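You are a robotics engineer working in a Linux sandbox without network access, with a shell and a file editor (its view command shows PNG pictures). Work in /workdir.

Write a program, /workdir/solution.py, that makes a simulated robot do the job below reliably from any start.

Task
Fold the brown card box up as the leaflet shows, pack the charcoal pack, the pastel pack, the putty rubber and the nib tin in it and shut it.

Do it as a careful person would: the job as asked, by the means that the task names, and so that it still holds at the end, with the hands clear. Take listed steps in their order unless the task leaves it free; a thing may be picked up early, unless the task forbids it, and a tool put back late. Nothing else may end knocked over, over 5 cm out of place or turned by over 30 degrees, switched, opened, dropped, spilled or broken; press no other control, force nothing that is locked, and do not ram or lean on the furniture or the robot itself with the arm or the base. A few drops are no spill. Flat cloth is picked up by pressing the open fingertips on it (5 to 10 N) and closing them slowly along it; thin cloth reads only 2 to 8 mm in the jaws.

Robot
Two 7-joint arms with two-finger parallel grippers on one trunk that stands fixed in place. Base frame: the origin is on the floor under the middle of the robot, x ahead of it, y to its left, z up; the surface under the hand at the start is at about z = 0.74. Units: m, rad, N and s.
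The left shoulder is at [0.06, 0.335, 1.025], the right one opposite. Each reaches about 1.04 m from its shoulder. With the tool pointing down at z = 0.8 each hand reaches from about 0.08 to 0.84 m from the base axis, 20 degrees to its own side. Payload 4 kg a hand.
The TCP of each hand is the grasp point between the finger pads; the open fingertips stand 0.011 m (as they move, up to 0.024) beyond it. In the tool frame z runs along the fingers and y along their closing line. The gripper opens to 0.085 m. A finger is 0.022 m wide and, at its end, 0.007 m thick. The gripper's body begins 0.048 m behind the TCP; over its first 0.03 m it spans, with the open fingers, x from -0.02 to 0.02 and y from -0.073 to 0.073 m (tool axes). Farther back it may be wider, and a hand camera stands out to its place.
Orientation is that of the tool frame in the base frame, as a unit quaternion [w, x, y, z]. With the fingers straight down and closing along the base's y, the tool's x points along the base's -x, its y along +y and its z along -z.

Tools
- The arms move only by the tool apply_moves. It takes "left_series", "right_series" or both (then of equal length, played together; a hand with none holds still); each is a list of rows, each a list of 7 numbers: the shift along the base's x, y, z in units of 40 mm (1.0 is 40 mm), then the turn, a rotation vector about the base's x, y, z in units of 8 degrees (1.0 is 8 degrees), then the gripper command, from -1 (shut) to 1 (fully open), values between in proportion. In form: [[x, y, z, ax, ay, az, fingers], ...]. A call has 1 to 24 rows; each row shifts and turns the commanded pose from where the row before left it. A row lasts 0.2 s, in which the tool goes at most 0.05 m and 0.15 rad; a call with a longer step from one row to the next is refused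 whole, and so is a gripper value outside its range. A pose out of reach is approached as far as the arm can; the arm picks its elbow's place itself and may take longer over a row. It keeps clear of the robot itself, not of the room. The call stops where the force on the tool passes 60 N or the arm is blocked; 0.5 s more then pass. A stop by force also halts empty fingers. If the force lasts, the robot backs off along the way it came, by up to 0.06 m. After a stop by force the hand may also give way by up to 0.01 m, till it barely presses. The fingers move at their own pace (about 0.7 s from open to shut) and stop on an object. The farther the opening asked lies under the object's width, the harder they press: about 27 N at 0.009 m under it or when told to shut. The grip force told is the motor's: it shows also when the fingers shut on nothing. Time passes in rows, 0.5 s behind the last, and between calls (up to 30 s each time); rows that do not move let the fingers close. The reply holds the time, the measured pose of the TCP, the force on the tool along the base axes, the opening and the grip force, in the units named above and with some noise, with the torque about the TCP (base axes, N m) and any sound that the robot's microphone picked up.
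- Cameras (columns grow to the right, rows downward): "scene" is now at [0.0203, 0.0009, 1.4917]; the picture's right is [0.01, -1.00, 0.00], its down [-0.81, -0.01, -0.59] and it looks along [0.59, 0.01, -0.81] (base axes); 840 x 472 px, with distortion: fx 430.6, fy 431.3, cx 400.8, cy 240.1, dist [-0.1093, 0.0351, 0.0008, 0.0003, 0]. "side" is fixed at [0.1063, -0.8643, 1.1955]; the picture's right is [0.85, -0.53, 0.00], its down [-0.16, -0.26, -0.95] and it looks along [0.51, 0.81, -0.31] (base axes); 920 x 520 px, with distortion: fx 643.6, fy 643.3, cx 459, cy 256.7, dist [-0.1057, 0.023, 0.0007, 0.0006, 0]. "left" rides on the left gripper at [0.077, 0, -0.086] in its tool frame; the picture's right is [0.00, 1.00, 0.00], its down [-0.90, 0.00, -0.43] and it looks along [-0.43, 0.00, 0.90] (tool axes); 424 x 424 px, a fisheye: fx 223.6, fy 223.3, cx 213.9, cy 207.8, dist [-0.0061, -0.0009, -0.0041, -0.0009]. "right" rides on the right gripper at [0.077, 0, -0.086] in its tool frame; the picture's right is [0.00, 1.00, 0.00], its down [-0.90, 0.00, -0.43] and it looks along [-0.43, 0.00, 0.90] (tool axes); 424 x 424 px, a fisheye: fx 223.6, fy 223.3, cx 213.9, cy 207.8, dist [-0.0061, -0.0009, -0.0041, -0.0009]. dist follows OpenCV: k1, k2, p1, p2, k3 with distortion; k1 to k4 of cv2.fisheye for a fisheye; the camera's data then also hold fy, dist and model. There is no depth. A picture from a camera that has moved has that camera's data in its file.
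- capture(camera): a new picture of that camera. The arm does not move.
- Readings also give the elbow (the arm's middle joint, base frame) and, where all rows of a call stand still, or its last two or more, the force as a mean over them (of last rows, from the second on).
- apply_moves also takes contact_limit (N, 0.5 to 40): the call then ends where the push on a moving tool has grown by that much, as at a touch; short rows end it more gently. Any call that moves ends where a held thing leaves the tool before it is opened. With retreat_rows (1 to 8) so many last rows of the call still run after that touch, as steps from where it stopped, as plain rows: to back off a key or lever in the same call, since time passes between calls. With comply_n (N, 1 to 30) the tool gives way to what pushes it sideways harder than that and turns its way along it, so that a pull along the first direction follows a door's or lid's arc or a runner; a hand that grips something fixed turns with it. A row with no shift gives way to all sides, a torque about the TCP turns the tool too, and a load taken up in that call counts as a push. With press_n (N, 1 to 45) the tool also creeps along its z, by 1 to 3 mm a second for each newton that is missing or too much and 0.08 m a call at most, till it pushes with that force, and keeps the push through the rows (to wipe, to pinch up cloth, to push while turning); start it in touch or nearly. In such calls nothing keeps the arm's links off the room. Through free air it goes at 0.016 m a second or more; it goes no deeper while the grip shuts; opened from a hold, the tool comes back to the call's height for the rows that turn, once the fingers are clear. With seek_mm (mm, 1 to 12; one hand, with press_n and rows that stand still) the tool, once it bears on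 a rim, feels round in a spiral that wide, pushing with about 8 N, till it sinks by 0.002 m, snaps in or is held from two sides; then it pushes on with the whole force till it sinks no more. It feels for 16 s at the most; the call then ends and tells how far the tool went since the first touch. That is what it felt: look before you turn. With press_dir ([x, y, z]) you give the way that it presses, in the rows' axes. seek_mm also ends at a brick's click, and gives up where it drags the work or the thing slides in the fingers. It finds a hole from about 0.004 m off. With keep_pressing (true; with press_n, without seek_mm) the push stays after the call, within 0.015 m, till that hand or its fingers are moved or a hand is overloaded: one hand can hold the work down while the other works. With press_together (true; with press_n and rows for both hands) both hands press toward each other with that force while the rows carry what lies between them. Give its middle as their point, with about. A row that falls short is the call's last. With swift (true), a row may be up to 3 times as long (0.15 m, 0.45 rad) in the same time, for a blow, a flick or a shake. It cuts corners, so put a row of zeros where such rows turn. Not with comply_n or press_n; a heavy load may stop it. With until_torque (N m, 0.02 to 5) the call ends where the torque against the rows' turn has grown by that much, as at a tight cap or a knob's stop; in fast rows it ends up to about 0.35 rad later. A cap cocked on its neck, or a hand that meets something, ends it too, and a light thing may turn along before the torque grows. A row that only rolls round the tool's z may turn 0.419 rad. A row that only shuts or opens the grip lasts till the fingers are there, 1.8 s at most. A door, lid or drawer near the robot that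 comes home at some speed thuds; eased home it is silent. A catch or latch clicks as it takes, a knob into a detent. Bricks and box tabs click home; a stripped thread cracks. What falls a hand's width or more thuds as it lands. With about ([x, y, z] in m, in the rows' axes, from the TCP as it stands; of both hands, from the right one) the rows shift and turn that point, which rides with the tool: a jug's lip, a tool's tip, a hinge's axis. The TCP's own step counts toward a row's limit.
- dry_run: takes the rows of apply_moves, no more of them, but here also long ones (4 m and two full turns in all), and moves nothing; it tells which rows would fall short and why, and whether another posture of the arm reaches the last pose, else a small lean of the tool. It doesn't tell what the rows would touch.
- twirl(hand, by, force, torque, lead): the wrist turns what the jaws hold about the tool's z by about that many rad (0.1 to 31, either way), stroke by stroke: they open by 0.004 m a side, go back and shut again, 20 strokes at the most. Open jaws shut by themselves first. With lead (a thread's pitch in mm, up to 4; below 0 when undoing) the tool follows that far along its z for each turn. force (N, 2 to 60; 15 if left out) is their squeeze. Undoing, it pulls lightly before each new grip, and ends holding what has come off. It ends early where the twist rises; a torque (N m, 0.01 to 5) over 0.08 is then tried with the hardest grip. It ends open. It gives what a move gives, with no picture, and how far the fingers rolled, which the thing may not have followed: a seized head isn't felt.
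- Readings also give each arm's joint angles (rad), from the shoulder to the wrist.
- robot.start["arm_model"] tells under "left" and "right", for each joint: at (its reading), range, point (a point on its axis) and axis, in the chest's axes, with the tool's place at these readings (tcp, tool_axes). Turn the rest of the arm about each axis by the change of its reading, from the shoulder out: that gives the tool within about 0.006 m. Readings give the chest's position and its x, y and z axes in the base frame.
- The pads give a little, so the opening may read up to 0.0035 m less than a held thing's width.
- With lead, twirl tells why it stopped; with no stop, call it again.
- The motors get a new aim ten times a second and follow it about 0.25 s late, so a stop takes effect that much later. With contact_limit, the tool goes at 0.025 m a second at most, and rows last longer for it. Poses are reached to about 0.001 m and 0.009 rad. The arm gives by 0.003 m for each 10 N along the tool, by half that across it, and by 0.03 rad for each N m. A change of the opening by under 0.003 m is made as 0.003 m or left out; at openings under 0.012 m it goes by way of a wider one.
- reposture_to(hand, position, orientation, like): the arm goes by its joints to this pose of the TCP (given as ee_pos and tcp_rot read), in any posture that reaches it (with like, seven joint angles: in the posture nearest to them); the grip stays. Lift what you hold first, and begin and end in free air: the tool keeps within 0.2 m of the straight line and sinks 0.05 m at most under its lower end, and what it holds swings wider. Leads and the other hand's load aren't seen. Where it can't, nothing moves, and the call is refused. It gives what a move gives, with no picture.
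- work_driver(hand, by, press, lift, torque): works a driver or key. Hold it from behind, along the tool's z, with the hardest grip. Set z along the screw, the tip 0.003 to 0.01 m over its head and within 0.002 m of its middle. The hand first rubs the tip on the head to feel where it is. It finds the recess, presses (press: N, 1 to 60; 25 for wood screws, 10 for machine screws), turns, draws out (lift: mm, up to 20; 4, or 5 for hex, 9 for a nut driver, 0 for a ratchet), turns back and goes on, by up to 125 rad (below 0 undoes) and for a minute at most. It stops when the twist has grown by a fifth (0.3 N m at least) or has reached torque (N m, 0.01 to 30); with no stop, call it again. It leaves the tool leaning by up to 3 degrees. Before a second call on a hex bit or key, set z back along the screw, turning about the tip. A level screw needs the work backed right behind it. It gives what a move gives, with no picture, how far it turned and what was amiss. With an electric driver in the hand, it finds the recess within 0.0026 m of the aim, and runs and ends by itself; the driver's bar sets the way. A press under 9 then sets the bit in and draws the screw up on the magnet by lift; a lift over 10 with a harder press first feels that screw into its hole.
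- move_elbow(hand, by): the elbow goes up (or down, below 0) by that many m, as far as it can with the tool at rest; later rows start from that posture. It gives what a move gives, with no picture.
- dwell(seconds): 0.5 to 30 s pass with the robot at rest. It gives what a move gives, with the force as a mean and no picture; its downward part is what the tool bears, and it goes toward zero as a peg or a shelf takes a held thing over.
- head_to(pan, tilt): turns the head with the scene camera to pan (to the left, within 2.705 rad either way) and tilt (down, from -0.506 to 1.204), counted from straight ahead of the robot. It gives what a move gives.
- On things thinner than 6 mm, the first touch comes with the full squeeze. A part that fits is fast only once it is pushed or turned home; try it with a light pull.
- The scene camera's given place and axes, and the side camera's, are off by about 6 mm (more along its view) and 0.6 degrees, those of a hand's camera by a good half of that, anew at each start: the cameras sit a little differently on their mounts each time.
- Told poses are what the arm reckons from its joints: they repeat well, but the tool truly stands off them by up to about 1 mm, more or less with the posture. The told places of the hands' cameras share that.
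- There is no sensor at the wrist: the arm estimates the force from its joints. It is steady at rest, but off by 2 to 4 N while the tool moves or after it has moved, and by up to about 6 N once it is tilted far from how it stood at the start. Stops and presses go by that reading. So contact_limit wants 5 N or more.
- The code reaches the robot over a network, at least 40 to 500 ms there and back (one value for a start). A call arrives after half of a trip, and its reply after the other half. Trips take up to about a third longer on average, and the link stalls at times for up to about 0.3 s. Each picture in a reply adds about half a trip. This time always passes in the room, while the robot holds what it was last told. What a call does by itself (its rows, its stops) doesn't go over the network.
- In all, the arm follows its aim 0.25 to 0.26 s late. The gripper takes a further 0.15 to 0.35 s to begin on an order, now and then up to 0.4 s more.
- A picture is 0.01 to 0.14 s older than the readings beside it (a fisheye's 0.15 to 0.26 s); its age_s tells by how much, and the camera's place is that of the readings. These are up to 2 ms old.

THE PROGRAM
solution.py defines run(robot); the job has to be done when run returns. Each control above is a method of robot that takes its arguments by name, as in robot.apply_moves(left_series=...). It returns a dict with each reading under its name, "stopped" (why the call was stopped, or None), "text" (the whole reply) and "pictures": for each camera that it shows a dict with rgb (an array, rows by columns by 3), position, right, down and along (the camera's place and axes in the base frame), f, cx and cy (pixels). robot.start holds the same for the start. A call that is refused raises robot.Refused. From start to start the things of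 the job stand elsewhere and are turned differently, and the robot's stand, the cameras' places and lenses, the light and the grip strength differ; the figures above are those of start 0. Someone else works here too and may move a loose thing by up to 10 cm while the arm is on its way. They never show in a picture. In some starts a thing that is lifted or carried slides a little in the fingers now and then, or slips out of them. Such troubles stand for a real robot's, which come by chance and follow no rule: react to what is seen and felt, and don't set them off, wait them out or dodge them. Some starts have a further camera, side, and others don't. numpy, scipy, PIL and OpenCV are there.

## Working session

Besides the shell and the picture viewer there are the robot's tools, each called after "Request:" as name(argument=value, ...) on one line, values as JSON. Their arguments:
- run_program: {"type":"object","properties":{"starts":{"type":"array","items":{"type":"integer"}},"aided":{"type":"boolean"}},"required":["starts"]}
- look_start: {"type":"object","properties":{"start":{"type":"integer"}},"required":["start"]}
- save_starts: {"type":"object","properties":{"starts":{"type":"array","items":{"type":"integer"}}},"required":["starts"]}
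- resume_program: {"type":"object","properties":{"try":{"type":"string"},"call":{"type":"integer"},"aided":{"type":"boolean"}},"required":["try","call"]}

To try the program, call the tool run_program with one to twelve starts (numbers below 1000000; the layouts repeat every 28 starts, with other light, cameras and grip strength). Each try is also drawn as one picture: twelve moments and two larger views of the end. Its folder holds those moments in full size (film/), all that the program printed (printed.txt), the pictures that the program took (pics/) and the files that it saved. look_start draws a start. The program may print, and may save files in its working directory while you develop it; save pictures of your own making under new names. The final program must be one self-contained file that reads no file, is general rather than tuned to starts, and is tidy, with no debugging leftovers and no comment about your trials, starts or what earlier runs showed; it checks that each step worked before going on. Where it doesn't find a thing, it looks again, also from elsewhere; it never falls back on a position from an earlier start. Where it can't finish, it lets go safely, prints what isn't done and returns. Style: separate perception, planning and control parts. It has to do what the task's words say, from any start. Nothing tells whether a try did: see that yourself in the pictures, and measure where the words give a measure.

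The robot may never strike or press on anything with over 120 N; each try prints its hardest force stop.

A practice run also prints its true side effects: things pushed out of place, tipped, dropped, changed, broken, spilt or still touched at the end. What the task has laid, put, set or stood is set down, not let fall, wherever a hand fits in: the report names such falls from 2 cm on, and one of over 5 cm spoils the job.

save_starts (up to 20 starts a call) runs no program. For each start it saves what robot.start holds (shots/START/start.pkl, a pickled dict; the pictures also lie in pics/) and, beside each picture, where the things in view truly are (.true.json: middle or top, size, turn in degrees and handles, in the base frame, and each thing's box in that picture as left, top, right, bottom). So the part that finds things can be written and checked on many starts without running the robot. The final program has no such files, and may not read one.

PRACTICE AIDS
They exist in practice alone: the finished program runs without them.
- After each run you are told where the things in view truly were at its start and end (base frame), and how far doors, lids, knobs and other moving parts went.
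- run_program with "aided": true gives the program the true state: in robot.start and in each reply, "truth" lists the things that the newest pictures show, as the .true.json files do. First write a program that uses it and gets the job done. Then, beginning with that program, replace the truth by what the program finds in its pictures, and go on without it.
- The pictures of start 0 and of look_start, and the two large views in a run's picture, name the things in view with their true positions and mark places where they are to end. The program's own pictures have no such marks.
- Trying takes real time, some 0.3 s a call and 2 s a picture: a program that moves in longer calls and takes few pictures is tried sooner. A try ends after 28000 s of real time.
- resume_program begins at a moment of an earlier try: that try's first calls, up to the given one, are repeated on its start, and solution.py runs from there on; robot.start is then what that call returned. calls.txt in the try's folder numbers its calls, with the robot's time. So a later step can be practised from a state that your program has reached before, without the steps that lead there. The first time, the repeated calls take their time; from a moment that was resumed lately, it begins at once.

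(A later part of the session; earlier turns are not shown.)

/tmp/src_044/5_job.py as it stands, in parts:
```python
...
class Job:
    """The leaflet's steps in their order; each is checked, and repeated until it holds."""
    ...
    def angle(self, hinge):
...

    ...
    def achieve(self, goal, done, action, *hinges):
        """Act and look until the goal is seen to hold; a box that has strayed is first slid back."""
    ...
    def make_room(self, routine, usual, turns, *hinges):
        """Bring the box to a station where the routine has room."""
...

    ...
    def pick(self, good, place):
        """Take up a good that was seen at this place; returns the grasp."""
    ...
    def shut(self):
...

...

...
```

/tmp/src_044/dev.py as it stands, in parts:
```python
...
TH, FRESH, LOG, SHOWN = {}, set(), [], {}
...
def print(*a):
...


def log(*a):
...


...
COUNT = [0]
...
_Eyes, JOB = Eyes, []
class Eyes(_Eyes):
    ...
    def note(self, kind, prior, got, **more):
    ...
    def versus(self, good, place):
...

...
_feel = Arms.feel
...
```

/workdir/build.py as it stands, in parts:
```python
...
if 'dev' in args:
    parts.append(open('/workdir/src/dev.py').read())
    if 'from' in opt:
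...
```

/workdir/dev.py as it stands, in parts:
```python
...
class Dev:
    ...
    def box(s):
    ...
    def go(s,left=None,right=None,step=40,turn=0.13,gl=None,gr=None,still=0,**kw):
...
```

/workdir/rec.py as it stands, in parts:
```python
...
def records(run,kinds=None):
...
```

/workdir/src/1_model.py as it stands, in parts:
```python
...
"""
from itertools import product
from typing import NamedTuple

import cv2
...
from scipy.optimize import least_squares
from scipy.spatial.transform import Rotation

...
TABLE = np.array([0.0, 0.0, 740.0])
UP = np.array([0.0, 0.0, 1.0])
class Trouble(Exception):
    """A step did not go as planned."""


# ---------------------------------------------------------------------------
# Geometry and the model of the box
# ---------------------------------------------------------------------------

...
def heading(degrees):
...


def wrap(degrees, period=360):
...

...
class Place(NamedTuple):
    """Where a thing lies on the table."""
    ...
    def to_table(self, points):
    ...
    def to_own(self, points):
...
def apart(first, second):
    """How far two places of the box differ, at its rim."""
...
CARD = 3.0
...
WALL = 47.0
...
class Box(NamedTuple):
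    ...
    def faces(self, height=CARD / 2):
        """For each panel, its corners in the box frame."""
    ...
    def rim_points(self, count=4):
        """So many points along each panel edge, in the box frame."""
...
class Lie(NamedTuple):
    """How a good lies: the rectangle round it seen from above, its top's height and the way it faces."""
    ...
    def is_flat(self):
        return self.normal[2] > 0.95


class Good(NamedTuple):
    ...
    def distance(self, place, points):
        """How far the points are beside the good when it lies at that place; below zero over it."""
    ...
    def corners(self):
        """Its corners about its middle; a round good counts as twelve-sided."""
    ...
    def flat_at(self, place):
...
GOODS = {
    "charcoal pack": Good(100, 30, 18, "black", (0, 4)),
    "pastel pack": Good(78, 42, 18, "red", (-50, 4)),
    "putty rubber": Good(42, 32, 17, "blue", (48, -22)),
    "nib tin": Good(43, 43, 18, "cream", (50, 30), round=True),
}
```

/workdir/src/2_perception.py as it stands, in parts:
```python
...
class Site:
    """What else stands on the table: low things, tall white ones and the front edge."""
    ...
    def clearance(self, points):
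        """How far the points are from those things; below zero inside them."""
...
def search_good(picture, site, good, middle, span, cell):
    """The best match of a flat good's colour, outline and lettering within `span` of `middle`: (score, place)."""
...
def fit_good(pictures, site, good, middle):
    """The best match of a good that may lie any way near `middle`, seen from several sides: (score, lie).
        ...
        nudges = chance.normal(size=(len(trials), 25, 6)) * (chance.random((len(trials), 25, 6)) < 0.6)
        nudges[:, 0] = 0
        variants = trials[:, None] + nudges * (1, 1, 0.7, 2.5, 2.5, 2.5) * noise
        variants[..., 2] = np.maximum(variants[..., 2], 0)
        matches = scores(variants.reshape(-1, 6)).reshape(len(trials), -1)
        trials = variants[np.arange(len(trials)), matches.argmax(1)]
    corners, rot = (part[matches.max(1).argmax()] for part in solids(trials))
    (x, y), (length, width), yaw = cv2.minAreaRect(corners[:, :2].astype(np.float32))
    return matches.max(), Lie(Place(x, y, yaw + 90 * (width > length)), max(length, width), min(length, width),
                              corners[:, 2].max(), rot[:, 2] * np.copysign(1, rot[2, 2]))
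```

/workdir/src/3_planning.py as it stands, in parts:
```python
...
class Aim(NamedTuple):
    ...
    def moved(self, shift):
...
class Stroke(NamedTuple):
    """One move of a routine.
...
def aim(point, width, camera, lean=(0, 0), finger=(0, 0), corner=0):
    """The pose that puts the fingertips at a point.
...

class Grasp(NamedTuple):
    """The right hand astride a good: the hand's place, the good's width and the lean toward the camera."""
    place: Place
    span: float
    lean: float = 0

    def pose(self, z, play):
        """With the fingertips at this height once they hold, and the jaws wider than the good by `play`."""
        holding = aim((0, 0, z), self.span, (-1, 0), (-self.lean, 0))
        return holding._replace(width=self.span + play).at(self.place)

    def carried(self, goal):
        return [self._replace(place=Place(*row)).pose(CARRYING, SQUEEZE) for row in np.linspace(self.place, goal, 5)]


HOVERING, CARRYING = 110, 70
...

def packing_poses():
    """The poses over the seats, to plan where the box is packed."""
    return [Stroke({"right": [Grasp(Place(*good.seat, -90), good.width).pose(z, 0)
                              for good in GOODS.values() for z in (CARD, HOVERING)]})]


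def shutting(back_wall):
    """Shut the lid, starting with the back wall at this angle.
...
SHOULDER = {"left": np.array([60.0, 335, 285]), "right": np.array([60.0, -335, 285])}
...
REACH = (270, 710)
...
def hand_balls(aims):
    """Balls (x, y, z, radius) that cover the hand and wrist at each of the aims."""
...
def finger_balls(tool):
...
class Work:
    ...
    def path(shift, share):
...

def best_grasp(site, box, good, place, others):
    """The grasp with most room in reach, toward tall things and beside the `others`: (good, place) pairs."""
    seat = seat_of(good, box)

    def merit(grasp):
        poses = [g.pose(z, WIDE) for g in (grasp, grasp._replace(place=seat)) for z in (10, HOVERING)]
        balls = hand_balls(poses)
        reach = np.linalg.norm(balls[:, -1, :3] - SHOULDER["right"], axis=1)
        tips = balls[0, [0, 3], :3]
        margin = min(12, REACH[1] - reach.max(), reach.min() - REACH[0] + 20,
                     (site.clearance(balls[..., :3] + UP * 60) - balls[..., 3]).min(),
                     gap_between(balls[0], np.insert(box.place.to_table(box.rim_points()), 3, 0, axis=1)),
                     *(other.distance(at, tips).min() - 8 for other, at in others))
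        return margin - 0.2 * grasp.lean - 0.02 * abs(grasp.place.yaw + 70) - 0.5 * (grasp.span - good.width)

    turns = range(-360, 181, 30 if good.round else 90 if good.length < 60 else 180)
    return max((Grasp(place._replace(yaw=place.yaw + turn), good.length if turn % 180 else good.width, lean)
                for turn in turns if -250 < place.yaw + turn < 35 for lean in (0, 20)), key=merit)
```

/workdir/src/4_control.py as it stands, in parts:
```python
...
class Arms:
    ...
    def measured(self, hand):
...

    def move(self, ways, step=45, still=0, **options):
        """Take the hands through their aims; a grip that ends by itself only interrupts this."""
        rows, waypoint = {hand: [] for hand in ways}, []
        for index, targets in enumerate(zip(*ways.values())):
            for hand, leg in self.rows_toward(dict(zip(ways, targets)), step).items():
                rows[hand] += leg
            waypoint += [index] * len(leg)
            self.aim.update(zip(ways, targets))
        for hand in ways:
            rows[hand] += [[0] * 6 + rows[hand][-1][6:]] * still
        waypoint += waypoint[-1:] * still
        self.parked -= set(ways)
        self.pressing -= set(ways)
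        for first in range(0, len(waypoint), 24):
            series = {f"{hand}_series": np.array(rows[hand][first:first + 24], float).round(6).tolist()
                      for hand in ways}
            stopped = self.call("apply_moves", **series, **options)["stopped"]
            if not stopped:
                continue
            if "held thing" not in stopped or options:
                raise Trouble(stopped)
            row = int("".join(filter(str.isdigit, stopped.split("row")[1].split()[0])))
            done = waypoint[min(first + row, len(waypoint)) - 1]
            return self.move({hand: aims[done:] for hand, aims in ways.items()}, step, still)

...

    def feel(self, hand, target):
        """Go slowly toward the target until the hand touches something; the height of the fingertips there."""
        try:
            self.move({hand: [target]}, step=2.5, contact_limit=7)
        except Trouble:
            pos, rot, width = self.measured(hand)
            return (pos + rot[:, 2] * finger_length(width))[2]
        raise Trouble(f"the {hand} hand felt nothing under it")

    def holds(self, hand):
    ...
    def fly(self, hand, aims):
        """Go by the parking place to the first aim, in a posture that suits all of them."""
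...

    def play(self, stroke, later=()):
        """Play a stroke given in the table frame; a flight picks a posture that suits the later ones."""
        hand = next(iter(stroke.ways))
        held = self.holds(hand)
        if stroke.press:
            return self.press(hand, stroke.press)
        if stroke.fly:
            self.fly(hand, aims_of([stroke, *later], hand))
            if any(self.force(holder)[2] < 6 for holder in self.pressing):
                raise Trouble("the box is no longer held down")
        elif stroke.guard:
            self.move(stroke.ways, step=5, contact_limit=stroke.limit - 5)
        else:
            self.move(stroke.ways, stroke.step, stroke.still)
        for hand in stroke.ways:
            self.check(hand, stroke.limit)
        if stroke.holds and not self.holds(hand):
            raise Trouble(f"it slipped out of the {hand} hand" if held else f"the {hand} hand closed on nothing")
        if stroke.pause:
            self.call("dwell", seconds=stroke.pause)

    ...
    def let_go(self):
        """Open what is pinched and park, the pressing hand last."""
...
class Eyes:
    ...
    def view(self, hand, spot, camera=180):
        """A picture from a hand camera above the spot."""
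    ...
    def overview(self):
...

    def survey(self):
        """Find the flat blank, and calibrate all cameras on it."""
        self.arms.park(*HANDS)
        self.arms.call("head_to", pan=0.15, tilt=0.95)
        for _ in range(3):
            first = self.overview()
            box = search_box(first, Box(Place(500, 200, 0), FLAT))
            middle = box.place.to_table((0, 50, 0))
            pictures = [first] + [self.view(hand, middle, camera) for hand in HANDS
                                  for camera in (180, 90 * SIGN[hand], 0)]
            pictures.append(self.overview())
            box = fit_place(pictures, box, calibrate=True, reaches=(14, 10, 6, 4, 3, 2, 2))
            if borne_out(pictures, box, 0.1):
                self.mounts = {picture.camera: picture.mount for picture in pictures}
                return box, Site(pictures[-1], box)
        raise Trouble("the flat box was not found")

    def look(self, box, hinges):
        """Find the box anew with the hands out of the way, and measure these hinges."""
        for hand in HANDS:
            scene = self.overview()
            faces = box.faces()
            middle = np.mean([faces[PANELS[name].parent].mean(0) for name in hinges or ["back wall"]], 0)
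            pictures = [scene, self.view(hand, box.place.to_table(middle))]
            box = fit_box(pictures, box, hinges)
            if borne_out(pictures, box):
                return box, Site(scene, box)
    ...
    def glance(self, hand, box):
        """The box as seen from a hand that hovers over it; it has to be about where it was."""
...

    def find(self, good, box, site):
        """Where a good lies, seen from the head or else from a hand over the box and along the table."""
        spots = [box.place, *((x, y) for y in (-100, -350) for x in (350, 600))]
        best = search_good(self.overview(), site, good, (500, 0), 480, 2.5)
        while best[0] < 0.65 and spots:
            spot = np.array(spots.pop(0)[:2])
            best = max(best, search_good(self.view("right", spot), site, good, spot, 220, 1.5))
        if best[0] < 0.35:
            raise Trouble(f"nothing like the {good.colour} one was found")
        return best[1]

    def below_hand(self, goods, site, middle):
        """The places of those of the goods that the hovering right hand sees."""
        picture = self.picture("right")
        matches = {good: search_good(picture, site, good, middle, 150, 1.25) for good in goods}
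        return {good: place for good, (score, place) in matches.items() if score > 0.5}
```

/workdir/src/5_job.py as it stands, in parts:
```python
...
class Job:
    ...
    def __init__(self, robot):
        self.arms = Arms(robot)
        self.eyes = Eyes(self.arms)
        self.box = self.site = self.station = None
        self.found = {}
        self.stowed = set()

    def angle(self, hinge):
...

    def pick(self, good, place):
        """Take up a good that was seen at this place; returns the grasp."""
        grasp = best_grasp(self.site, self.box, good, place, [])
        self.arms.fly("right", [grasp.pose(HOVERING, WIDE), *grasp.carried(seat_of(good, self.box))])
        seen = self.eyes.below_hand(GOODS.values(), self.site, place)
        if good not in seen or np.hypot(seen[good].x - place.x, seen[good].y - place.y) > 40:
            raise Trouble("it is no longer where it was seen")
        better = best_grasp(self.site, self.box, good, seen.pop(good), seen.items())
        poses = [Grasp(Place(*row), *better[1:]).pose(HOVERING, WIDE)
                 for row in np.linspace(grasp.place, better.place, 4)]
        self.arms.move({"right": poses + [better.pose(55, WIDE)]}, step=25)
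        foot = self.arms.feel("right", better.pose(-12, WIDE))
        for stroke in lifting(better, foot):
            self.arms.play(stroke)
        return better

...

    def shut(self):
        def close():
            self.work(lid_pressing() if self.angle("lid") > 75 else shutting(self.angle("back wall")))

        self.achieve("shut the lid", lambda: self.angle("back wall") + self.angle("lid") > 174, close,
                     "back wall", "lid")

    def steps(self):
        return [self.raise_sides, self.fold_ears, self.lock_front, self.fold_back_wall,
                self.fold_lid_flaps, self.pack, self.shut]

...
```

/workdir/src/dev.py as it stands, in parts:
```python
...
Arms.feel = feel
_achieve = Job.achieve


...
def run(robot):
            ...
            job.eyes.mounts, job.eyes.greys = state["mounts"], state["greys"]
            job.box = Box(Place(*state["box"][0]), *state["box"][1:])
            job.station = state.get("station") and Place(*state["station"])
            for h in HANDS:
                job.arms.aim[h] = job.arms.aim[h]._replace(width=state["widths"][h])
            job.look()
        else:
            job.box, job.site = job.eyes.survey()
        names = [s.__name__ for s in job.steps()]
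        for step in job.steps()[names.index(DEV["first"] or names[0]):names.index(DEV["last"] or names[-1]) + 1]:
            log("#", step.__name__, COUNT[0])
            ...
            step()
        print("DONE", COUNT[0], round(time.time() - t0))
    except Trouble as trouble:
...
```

```bash
cd /workdir && python3 - <<'EOF'
def sub(path, old, new):
    s=open(path).read(); assert s.count(old)==1,(path,old,s.count(old)); open(path,'w').write(s.replace(old,new))
def between(path, a, b, new):
    s=open(path).read(); i=s.index(a); j=s.index(b,i) if b else len(s); open(path,'w').write(s[:i]+new+s[j:])
M='src/1_model.py'; E='src/2_perception.py'; P='src/3_planning.py'; C='src/4_control.py'; J='src/5_job.py'; D='src/dev.py'
sub(M,"from scipy.spatial.transform","from scipy.spatial import KDTree\nfrom scipy.spatial.transform")
sub(M,'''    """A step did not go as planned."""
''','''    """A step did not go as planned."""


class Slip(Trouble):
    """What a hand held has left it."""
''')
sub(M,"return self.normal[2] > 0.95","return self.normal[2] > 0.9")
sub(E,'''    return matches.max(), Lie(Place(x, y, yaw + 90 * (width > length)), max(length, width), min(length, width),
                              corners[:, 2].max(), rot[:, 2] * np.copysign(1, rot[2, 2]))''','''    return matches.max(), Lie(Place(x, y, wrap(yaw + 90 * (width > length), 180)), max(length, width),
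                              min(length, width), corners[:, 2].max(), rot[:, 2] * np.copysign(1, rot[2, 2]))''')
between(P,"class Grasp(NamedTuple):","def packing_poses():",'''HOVERING, CARRYING = 110, 62
WIDE, LOOSE, SQUEEZE = 20, 8, -6
GRASP_HEIGHT = 5


class Grasp(NamedTuple):
    """The right hand astride a good.

    `span` is the good's size between the jaws, which come down wider by `play`. The hand leans
    toward its camera by `lean`; `foot` is the height at which it touched down beside the good.
    """
    place: Place
    span: float
    play: float = WIDE
    lean: float = 0
    foot: float = 0

    def pose(self, z, play):
        """With the fingertips at this height once they hold, and the jaws wider than the good by `play`."""
        holding = aim((0, 0, z), self.span, (-1, 0), (-self.lean, 0))
        return holding._replace(width=self.span + play).at(self.place)

    def toward(self, goal, z, play):
        """The poses on the way to another place, at this height."""
        return [self._replace(place=Place(*row)).pose(z, play) for row in np.linspace(self.place, goal, 5)]

    def carried(self, goal):
        return self.toward(goal, max(self.foot, 8) + CARRYING, SQUEEZE)


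def seat_of(good, box):
    return Place(*box.place.to_table((*good.seat, 0))[:2], box.place.yaw - 90)


def lies_clear(good, lie, box):
    """Whether a good is in the box, out of the way of the lid with its flap and wings."""
    x, y, _ = box.place.to_own((lie.place.x, lie.place.y, 0))
    along = np.array([1, 0]) if good.round and lie.is_flat() else abs(heading(lie.place.yaw - box.place.yaw))
    half_x, half_y = (lie.length * along + lie.width * along[::-1]) / 2
    return abs(x) + half_x < 87 and -65 < y - half_y and y + half_y < 80 and lie.top < WALL + CARD


def fits_as_it_lies(good, lie, grasp):
    """A good is packed flat, or on a long side if it can only be held by its faces."""
    return lie.is_flat() or grasp.span == good.height and not good.round and lie.top < WALL + CARD


def lifting(grasp):
    """Close on the good and lift it over the box's walls."""
    return [Stroke({"right": [grasp.pose(grasp.foot + GRASP_HEIGHT, grasp.play)]}),
            Stroke({"right": [grasp.pose(grasp.foot + GRASP_HEIGHT, SQUEEZE)]}, still=4, holds=True),
            Stroke({"right": grasp.carried(grasp.place)[:1]}, step=15, holds=True)]


def releasing(grasp, z):
    return [Stroke({"right": [grasp.pose(z, LOOSE)]}, still=3),
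            Stroke({"right": [grasp.pose(HOVERING, LOOSE)]}, step=20)]


''')
between(P,"def best_grasp(",None,'''def room_for(site, grasps):
    """The least room that the right hand has at and over these grasps, in reach and toward tall things."""
    balls = hand_balls([grasp.pose(z, grasp.play) for grasp in grasps for z in (10, HOVERING)])
    reach = np.linalg.norm(balls[:, -1, :3] - SHOULDER["right"], axis=1)
    return min(REACH[1] - reach.max(), reach.min() - REACH[0] + 20,
               (site.clearance(balls[..., :3] + UP * 60) - balls[..., 3]).min())


def gap_to(rim, poses):
    balls = hand_balls(poses)
    return (rim.query(balls[..., :3])[0] - balls[..., 3]).min()


def best_grasp(site, box, good, lie, others):
    """The grasp with most room in reach, toward the box and beside the `others`: (good, place) pairs."""
    rim = KDTree(box.place.to_table(box.rim_points(30)))
    options = []
    for turn in range(-360, 181, 30 if good.round and lie.is_flat() else 90 if lie.length < 60 else 180):
        yaw = lie.place.yaw + turn
        if not -250 < yaw < 35:
            continue
        span = max(size for size in good[:3] if size < (lie.length if turn % 180 else lie.width) + 5)
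        for shift, play, lean in product((0, -8, 8), (WIDE, WIDE / 2), (0, 20, -20)):
            grasp = Grasp(Place(*(lie.place[:2] + shift * heading(yaw)), yaw), span, play, lean)
            descent = [grasp.pose(z, opening) for z in (5, 22, 40) for opening in (play, 0)]
            tips = finger_balls(descent[0])[[0, 3], :3]
            margin = min(12, room_for(site, [grasp, grasp._replace(place=seat_of(good, box))]),
                         gap_to(rim, descent), *(other.distance(at, tips).min() - 8 for other, at in others))
            awkward = 0.2 * abs(lean) + 0.02 * abs(yaw + 70) + 0.5 * (abs(span - good.width) + abs(shift))
            options.append((margin - awkward - 0.4 * (WIDE - play), grasp))
    return max(options)[1]


def best_rest(site, box, lie, grasp):
    """Where, and leaning how, the hand lays down a good that leaned or stood, so that it comes to lie flat."""
    forward, _, upward = Place(0, 0, grasp.place.yaw).to_own(lie.normal)
    level = wrap(grasp.lean + np.degrees(np.arctan2(forward, upward)) + 10, 180) - 10
    rim = KDTree(box.place.to_table(box.rim_points()))

    def merit(rest):
        spot = np.array([[rest.place.x, rest.place.y, 0]])
        free = min(site.clearance(spot)[0], rim.query(spot)[0][0], rest.place.x - site.front) - 70
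        margin = min(20, free, room_for(site, [rest]), gap_to(rim, [rest.pose(5, WIDE)]))
        return margin - 0.02 * apart(rest.place, grasp.place)

    places = product(range(280, 701, 30), range(-420, 211, 30), range(-225, 1, 45))
    return max((grasp._replace(place=Place(*place), lean=np.clip(level, -45, 25)) for place in places), key=merit)
''')
sub(C,'''    def move(self, ways, step=45, still=0, **options):
        """Take the hands through their aims; a grip that ends by itself only interrupts this."""''','''    def move(self, ways, step=45, still=0, holding=False, **options):
        """Take the hands through their aims.

        The robot also stops where open fingers come off card; unless `holding`, the move then goes on.
        """''')
sub(C,'''            if "held thing" not in stopped or options:
''','''            if "held thing" in stopped and holding:
                raise Slip("it slipped out of the fingers")
            if "held thing" not in stopped or options:
''')
sub(C,'''    def feel(self, hand, target):''','''    def feel(self, hand, target, holding=False):''')
sub(C,'''            self.move({hand: [target]}, step=2.5, contact_limit=7)
        except Trouble:''','''            self.move({hand: [target]}, step=2.5, holding=holding, contact_limit=7)
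        except Slip:
            raise
        except Trouble:''')
sub(C,'''    def play(self, stroke, later=()):''','''    def check_grip(self, hand, before):
        """The jaws must have met something of the right size; else they go back to the opening before."""
        if not 1.5 < self.measured(hand).width - self.aim[hand].width < 14:
            if before == self.aim[hand].width:
                raise Slip("it slipped out of the fingers")
            self.move({hand: [self.aim[hand]._replace(width=before)]}, still=2)
            raise Trouble(f"the {hand} hand closed and missed it")

    def play(self, stroke, later=()):''')
sub(C,"        held = self.holds(hand)\n","        opening = self.aim[hand].width\n")
sub(C,"self.move(stroke.ways, stroke.step, stroke.still)","self.move(stroke.ways, stroke.step, stroke.still, stroke.holds)")
sub(C,'''        if stroke.holds and not self.holds(hand):
            raise Trouble(f"it slipped out of the {hand} hand" if held else f"the {hand} hand closed on nothing")''','''        if stroke.holds:
            self.check_grip(hand, opening)''')
between(C,"    def find(self, good, box, site):","    def below_hand(",'''    def examine(self, good, site, spot):
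        """The best match of a good near the spot, seen from the head and from four sides."""
        views = (("right", (0, -170), 180), ("right", (0, 0), 180), ("right", (120, 0), 0), ("left", (0, 170), 180))
        pictures = [self.view(hand, spot + shift, camera) for hand, shift, camera in views]
        return fit_good([self.overview(), *pictures], site, good, spot)

    def find(self, good, site, last, upset):
        """How a good lies, or None. If it is `upset` or not plain to see, it is searched for from its `last` spot."""
        score, place = search_good(self.overview(), site, good, (500, 0), 480, 2.5)
        if score > 0.65 and not upset:
            return good.flat_at(place)
        first = [place[:2]] if last is None else [last, place[:2]]
        others = sorted(product((340, 520, 700), (-360, -180, 0, 180)), key=lambda spot: dist(spot, first[0]))
        matches = []
        for spot in first + others:
            matches.append(self.examine(good, site, np.array(spot)))
            if matches[-1][0] > 0.8:
                break
        score, lie = max(matches, key=lambda match: match[0])
        return lie if score > 0.7 else None

''')
sub(M,"from itertools import product\n","from itertools import product\nfrom math import dist\n")
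sub(J,'''        self.found = {}
        self.stowed = set()
''','''        self.lies = {}
        self.last_spots = {}
        self.upset = set()
        self.stowed = set()
''')
between(J,"    def pick(self, good, place):","    def shut(self):",'''    def pick(self, good):
        """Take up a good where it was found; returns the grasp."""
        lie = self.lies[good]
        first = best_grasp(self.site, self.box, good, lie, [])
        self.arms.fly("right", [first.pose(HOVERING, WIDE), *first.carried(seat_of(good, self.box))])
        others = self.eyes.below_hand(GOODS.values(), self.site, lie.place)
        place = others.pop(good, None)
        if place and dist(place[:2], lie.place[:2]) < 40 and good not in self.upset:
            lie = good.flat_at(place)
        elif good not in self.upset:
            self.upset.add(good)
            raise Trouble("it does not lie as it was seen")
        grasp = best_grasp(self.site, self.box, good, lie, others.items())
        way = grasp._replace(place=first.place).toward(grasp.place, HOVERING, WIDE)
        self.arms.move({"right": way + [grasp.pose(max(lie.top, WALL) + 8, grasp.play)]}, step=25)
        grasp = grasp._replace(foot=self.arms.feel("right", grasp.pose(-12, grasp.play)))
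        for stroke in lifting(grasp):
            self.arms.play(stroke)
        return grasp

    def carry(self, grasp, goal):
        self.arms.play(Stroke({"right": grasp.carried(goal)}, step=25, still=2, holds=True))
        return grasp._replace(place=goal)

    def set_down(self, good, grasp, highest=np.inf):
        """Lower the good until it stands, with the fingertips below `highest`, and let go."""
        height = self.arms.feel("right", grasp.pose(-5, SQUEEZE), holding=True)
        if height > highest:
            raise Trouble("something is in its way")
        self.last_spots[good] = grasp.place[:2]
        for stroke in releasing(grasp, height):
            self.arms.play(stroke)

    def lay_aside(self, good, grasp):
        """Lay the held good flat on a free part of the table."""
        rest = best_rest(self.site, self.box, self.lies[good], grasp)
        self.carry(grasp, rest.place)
        self.set_down(good, self.carry(rest, rest.place))

    def put_in(self, good, grasp):
        """Set the held good on its seat; if that cannot be, it is laid aside."""
        try:
            grasp = self.carry(grasp, seat_of(good, self.box))
            self.box = self.eyes.glance("right", self.box)
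            grasp = self.carry(grasp, seat_of(good, self.box))
            self.set_down(good, grasp, grasp.foot + 28)
        except Trouble as trouble:
            if not isinstance(trouble, Slip) and self.arms.holds("right"):
                self.lay_aside(good, grasp)
            raise
        self.stowed.add(good)
        self.upset.discard(good)

    def stow(self, good):
        lie = self.lies[good]
        if lies_clear(good, lie, self.box):
            # It fell into the box: it is set down anew, but may stay if the fingers find no room.
            self.stowed.add(good)
        try:
            grasp = self.pick(good)
            (self.put_in if fits_as_it_lies(good, lie, grasp) else self.lay_aside)(good, grasp)
        except Slip:
            self.upset.add(good)
            self.last_spots[good] = self.arms.measured("right").pos[:2]
            raise

    def packed(self, name):
        good = GOODS[name]
        lie = self.lies[good] = self.eyes.find(good, self.site, self.last_spots.get(good), good in self.upset)
        if lie is None:
            if good in self.stowed:
                return True
            raise Trouble(f"the {name} was not found")
        self.last_spots[good] = lie.place[:2]
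        return good in self.stowed and lies_clear(good, lie, self.box)

    def pack(self):
        routine = packing_poses() + shutting(self.angle("back wall"))
        self.make_room(routine, Place(410, 180, 0), (0, -10, 10), "back wall")
        for name in [*GOODS] * 2:
            self.achieve(f"pack the {name}", lambda: self.packed(name), lambda: self.stow(GOODS[name]))

''')
between(J,"    def steps(self):",None,'''    def survey(self):
        self.box, self.site = self.eyes.survey()

    def steps(self):
        return [("find the blank", self.survey),
                ("raise the sides", self.raise_sides),
                ("fold the ears in", self.fold_ears),
                ("lock the front wall", self.lock_front),
                ("fold the back wall", self.fold_back_wall),
                ("fold the lid's flap and wings", self.fold_lid_flaps),
                ("pack the goods", self.pack),
                ("shut the lid", self.shut)]


def run(robot):
    job = Job(robot)
    remaining = job.steps()
    try:
        while remaining:
            remaining[0][1]()
            remaining.pop(0)
        print("The box is folded, packed and shut.")
    except Exception as error:
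        print(f"Stopped: {error}. Not done: {', '.join(name for name, _ in remaining)}.")
    job.arms.let_go()
''')
# dev overlay
between(D,"    def find(self, good, box, site):","    def below_hand(",'''    def examine(self, good, site, spot):
        self.taken.clear()
        score, lie = super().examine(good, site, spot)
        name = [n for n in GOODS if GOODS[n] == good][0]
        log("examine", COUNT[0], spot, round(score, 2), *self.versus(good, lie.place), np.array(lie[1:4]), "tilt", round(np.degrees(np.arccos(lie.normal[2]))), TH.get(name, {}).get("tilt"))
        self.note("fallen", JOB[0].box, None, name=name, spot=spot)
        return score, lie

    def find(self, good, *a):
        try:
            lie = super().find(good, *a)
            log("find", COUNT[0], len(self.taken), *(self.versus(good, lie.place) if lie else ["NONE"]))
            return lie
        finally:
            self.note("find", JOB[0].box, None, good=tuple(good))

''')
sub(D,'''def feel(self, hand, target):
    z = _feel(self, hand, target)''','''def feel(self, hand, target, **a):
    z = _feel(self, hand, target, **a)''')
sub(D,'''        names = [s.__name__ for s in job.steps()]
        for step in job.steps()[''','''        steps = [s for _, s in job.steps()[1:]]
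        names = [s.__name__ for s in steps]
        for step in steps[''')
s=open(D).read()
s=s.replace('''_achieve = Job.achieve
''','''_lifting, _best_rest = lifting, best_rest


def lifting(g):
    log("   grasp", np.array(g.place), np.array(g[1:]))
    return _lifting(g)


def best_rest(*a):
    g = _best_rest(*a)
    log("   rest", np.array(g.place), np.array(g[1:]))
    return g


_achieve = Job.achieve
''')
open(D,'w').write(s)
EOF
cat > /tmp/drop.py <<'EOF'
# ---- drop test --------------------------------------------------------------
RNG = np.random.default_rng()
_put_in = Job.put_in
ARMED = []


def put_in(self, good, grasp):
    if not ARMED:
        return _put_in(self, good, grasp)
    ARMED.pop()
    seat = seat_of(good, self.box)
    y = -73 + RNG.uniform(-1, 1) * (good.length / 2 + 5)
    at = Place(*self.box.place.to_table((good.seat[0] + RNG.uniform(-15, 15), y, 0))[:2], seat.yaw + RNG.uniform(-20, 20))
    grasp = self.carry(grasp, at)
    self.arms.move({"right": [self.arms.aim["right"]._replace(width=grasp.span + 20)]}, still=4)
    self.stowed.discard(good)
    self.arms.move({"right": [self.arms.aim["right"].moved((0, 30, 50))]})
    name = [n for n in GOODS if GOODS[n] == good][0]
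    t = TH[name]
    print("DROPPED", name[:6], self.box.place.to_own(np.array(t["centre"]) * 1000 - TABLE), t.get("tilt"))
    raise Slip("test")


def drop_test(self):
    routine = packing_poses() + shutting(self.angle("back wall"))
    self.make_room(routine, Place(410, 180, 0), (0, -10, 10), "back wall")
    for name, good in GOODS.items():
        for trial in range(DROPS):
            ARMED[:] = [1]
            self.stowed.discard(good)
            count = []
            try:
                self.achieve(f"pack the {name}", lambda: self.packed(name) and (not ARMED or len(count) > 0), lambda: (count.append(1), self.stow(good)))
            except Trouble as trouble:
                print("FAILED", trouble)
                break
            t = TH[name]
            print("   packed", self.box.place.to_own(np.array(t["centre"]) * 1000 - TABLE), t.get("tilt"), len(count))


drop_test.__name__ = "pack"
Job.pack, Job.put_in = drop_test, put_in
DROPS = 2
_print = lambda *a, p=_print: p(*a) if "test" not in str(a) else None
EOF
python3 build.py lib && python3 /tmp/t2.py; cat > /tmp/v3.py <<'EOF'
import os; os.environ["OMP_NUM_THREADS"]="1"
import sys,time; sys.path.insert(0,'/workdir')
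from rec import *
for r in records('049',['fallen']):
    t=r.pics[-1].things[r.name]; c=np.array(t['centre'])*1000-TABLE
    site=Site(r.pics[0],r.prior); g=GOODS[r.name]
    s,lie=fit_good(r.pics,site,g,c[:2]); t0=time.time()
    gr=best_grasp(site,r.prior,g,lie,[]); t1=time.time(); rest=best_rest(site,r.prior,lie,gr)
    print(r.name,np.array(gr.place),gr[1:],fits_as_it_lies(g,lie,gr),np.array(rest.place),round(rest.lean),round(t1-t0,1),round(time.time()-t1,1))
EOF
python3 /tmp/v3.py; python3 build.py dev real from=044_start4:pack last=pack /tmp/drop.py
```

```text
undefined set()
unused ['run'] []
long [] 1898
62 18 13 19 3 10 nib tin [ 440.3  144.8 -131.1] (43, 20, 0, 0) True [ 430  -60 -135] 11 0.2 0.9
nib tin [405.6  77.2 -92.1] (43, 20, -20, 0) False [400 -90 -90] 25 0.1 1.0
putty rubber [ 427.5   47.7 -131.2] (32, 20, -20, 0) True [ 370  -60 -135] -20 0.1 1.1
charcoal pack [ 393.1   50.1 -121.2] (30, 20, -20, 0) False [ 400 -120 -135] 9 0.0 1.0
pastel pack [348.8  51.4 -51.5] (42, 20, -20, 0) False [ 370 -120  -45] 25 0.1 0.9
call 343Traceback (most recent call last):
  File "/tmp/t2.py", line 14, in <module>
    print(lies_clear(GOODS['nib tin'],seat_of(GOODS['nib tin'],b),b),lies_clear(GOODS['charcoal pack'],seat_of(GOODS['charcoal pack'],b),b))
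          ~~~~~~~~~~^^^^^^^^^^^^^^^^^^^^^^^^^^^^^^^^^^^^^^^^^^^^^^^^
  File "/workdir/lib.py", line 1043, in lies_clear
    x, y, _ = box.place.to_own((lie.place.x, lie.place.y, 0))
                                ^^^^^^^^^
AttributeError: 'Place' object has no attribute 'place'
```

```bash
cd /workdir && cat /tmp/drop.py && wc -l src/*.py solution.py
```

```text
# ---- drop test --------------------------------------------------------------
RNG = np.random.default_rng()
_put_in = Job.put_in
ARMED = []


def put_in(self, good, grasp):
    if not ARMED:
        return _put_in(self, good, grasp)
    ARMED.pop()
    seat = seat_of(good, self.box)
    y = -73 + RNG.uniform(-1, 1) * (good.length / 2 + 5)
    at = Place(*self.box.place.to_table((good.seat[0] + RNG.uniform(-15, 15), y, 0))[:2], seat.yaw + RNG.uniform(-20, 20))
    grasp = self.carry(grasp, at)
    self.arms.move({"right": [self.arms.aim["right"]._replace(width=grasp.span + 20)]}, still=4)
    self.stowed.discard(good)
    self.arms.move({"right": [self.arms.aim["right"].moved((0, 30, 50))]})
    name = [n for n in GOODS if GOODS[n] == good][0]
    t = TH[name]
    print("DROPPED", name[:6], self.box.place.to_own(np.array(t["centre"]) * 1000 - TABLE), t.get("tilt"))
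    raise Slip("test")


def drop_test(self):
    routine = packing_poses() + shutting(self.angle("back wall"))
    self.make_room(routine, Place(410, 180, 0), (0, -10, 10), "back wall")
    for name, good in GOODS.items():
        for trial in range(DROPS):
            ARMED[:] = [1]
            self.stowed.discard(good)
            count = []
            try:
                self.achieve(f"pack the {name}", lambda: self.packed(name) and (not ARMED or len(count) > 0), lambda: (count.append(1), self.stow(good)))
            except Trouble as trouble:
                print("FAILED", trouble)
                break
            t = TH[name]
            print("   packed", self.box.place.to_own(np.array(t["centre"]) * 1000 - TABLE), t.get("tilt"), len(count))


drop_test.__name__ = "pack"
Job.pack, Job.put_in = drop_test, put_in
DROPS = 2
_print = lambda *a, p=_print: p(*a) if "test" not in str(a) else None
   213 src/1_model.py
   477 src/2_perception.py
   666 src/3_planning.py
   290 src/4_control.py
   243 src/5_job.py
   245 src/dev.py
  2199 solution.py
  4333 total
```

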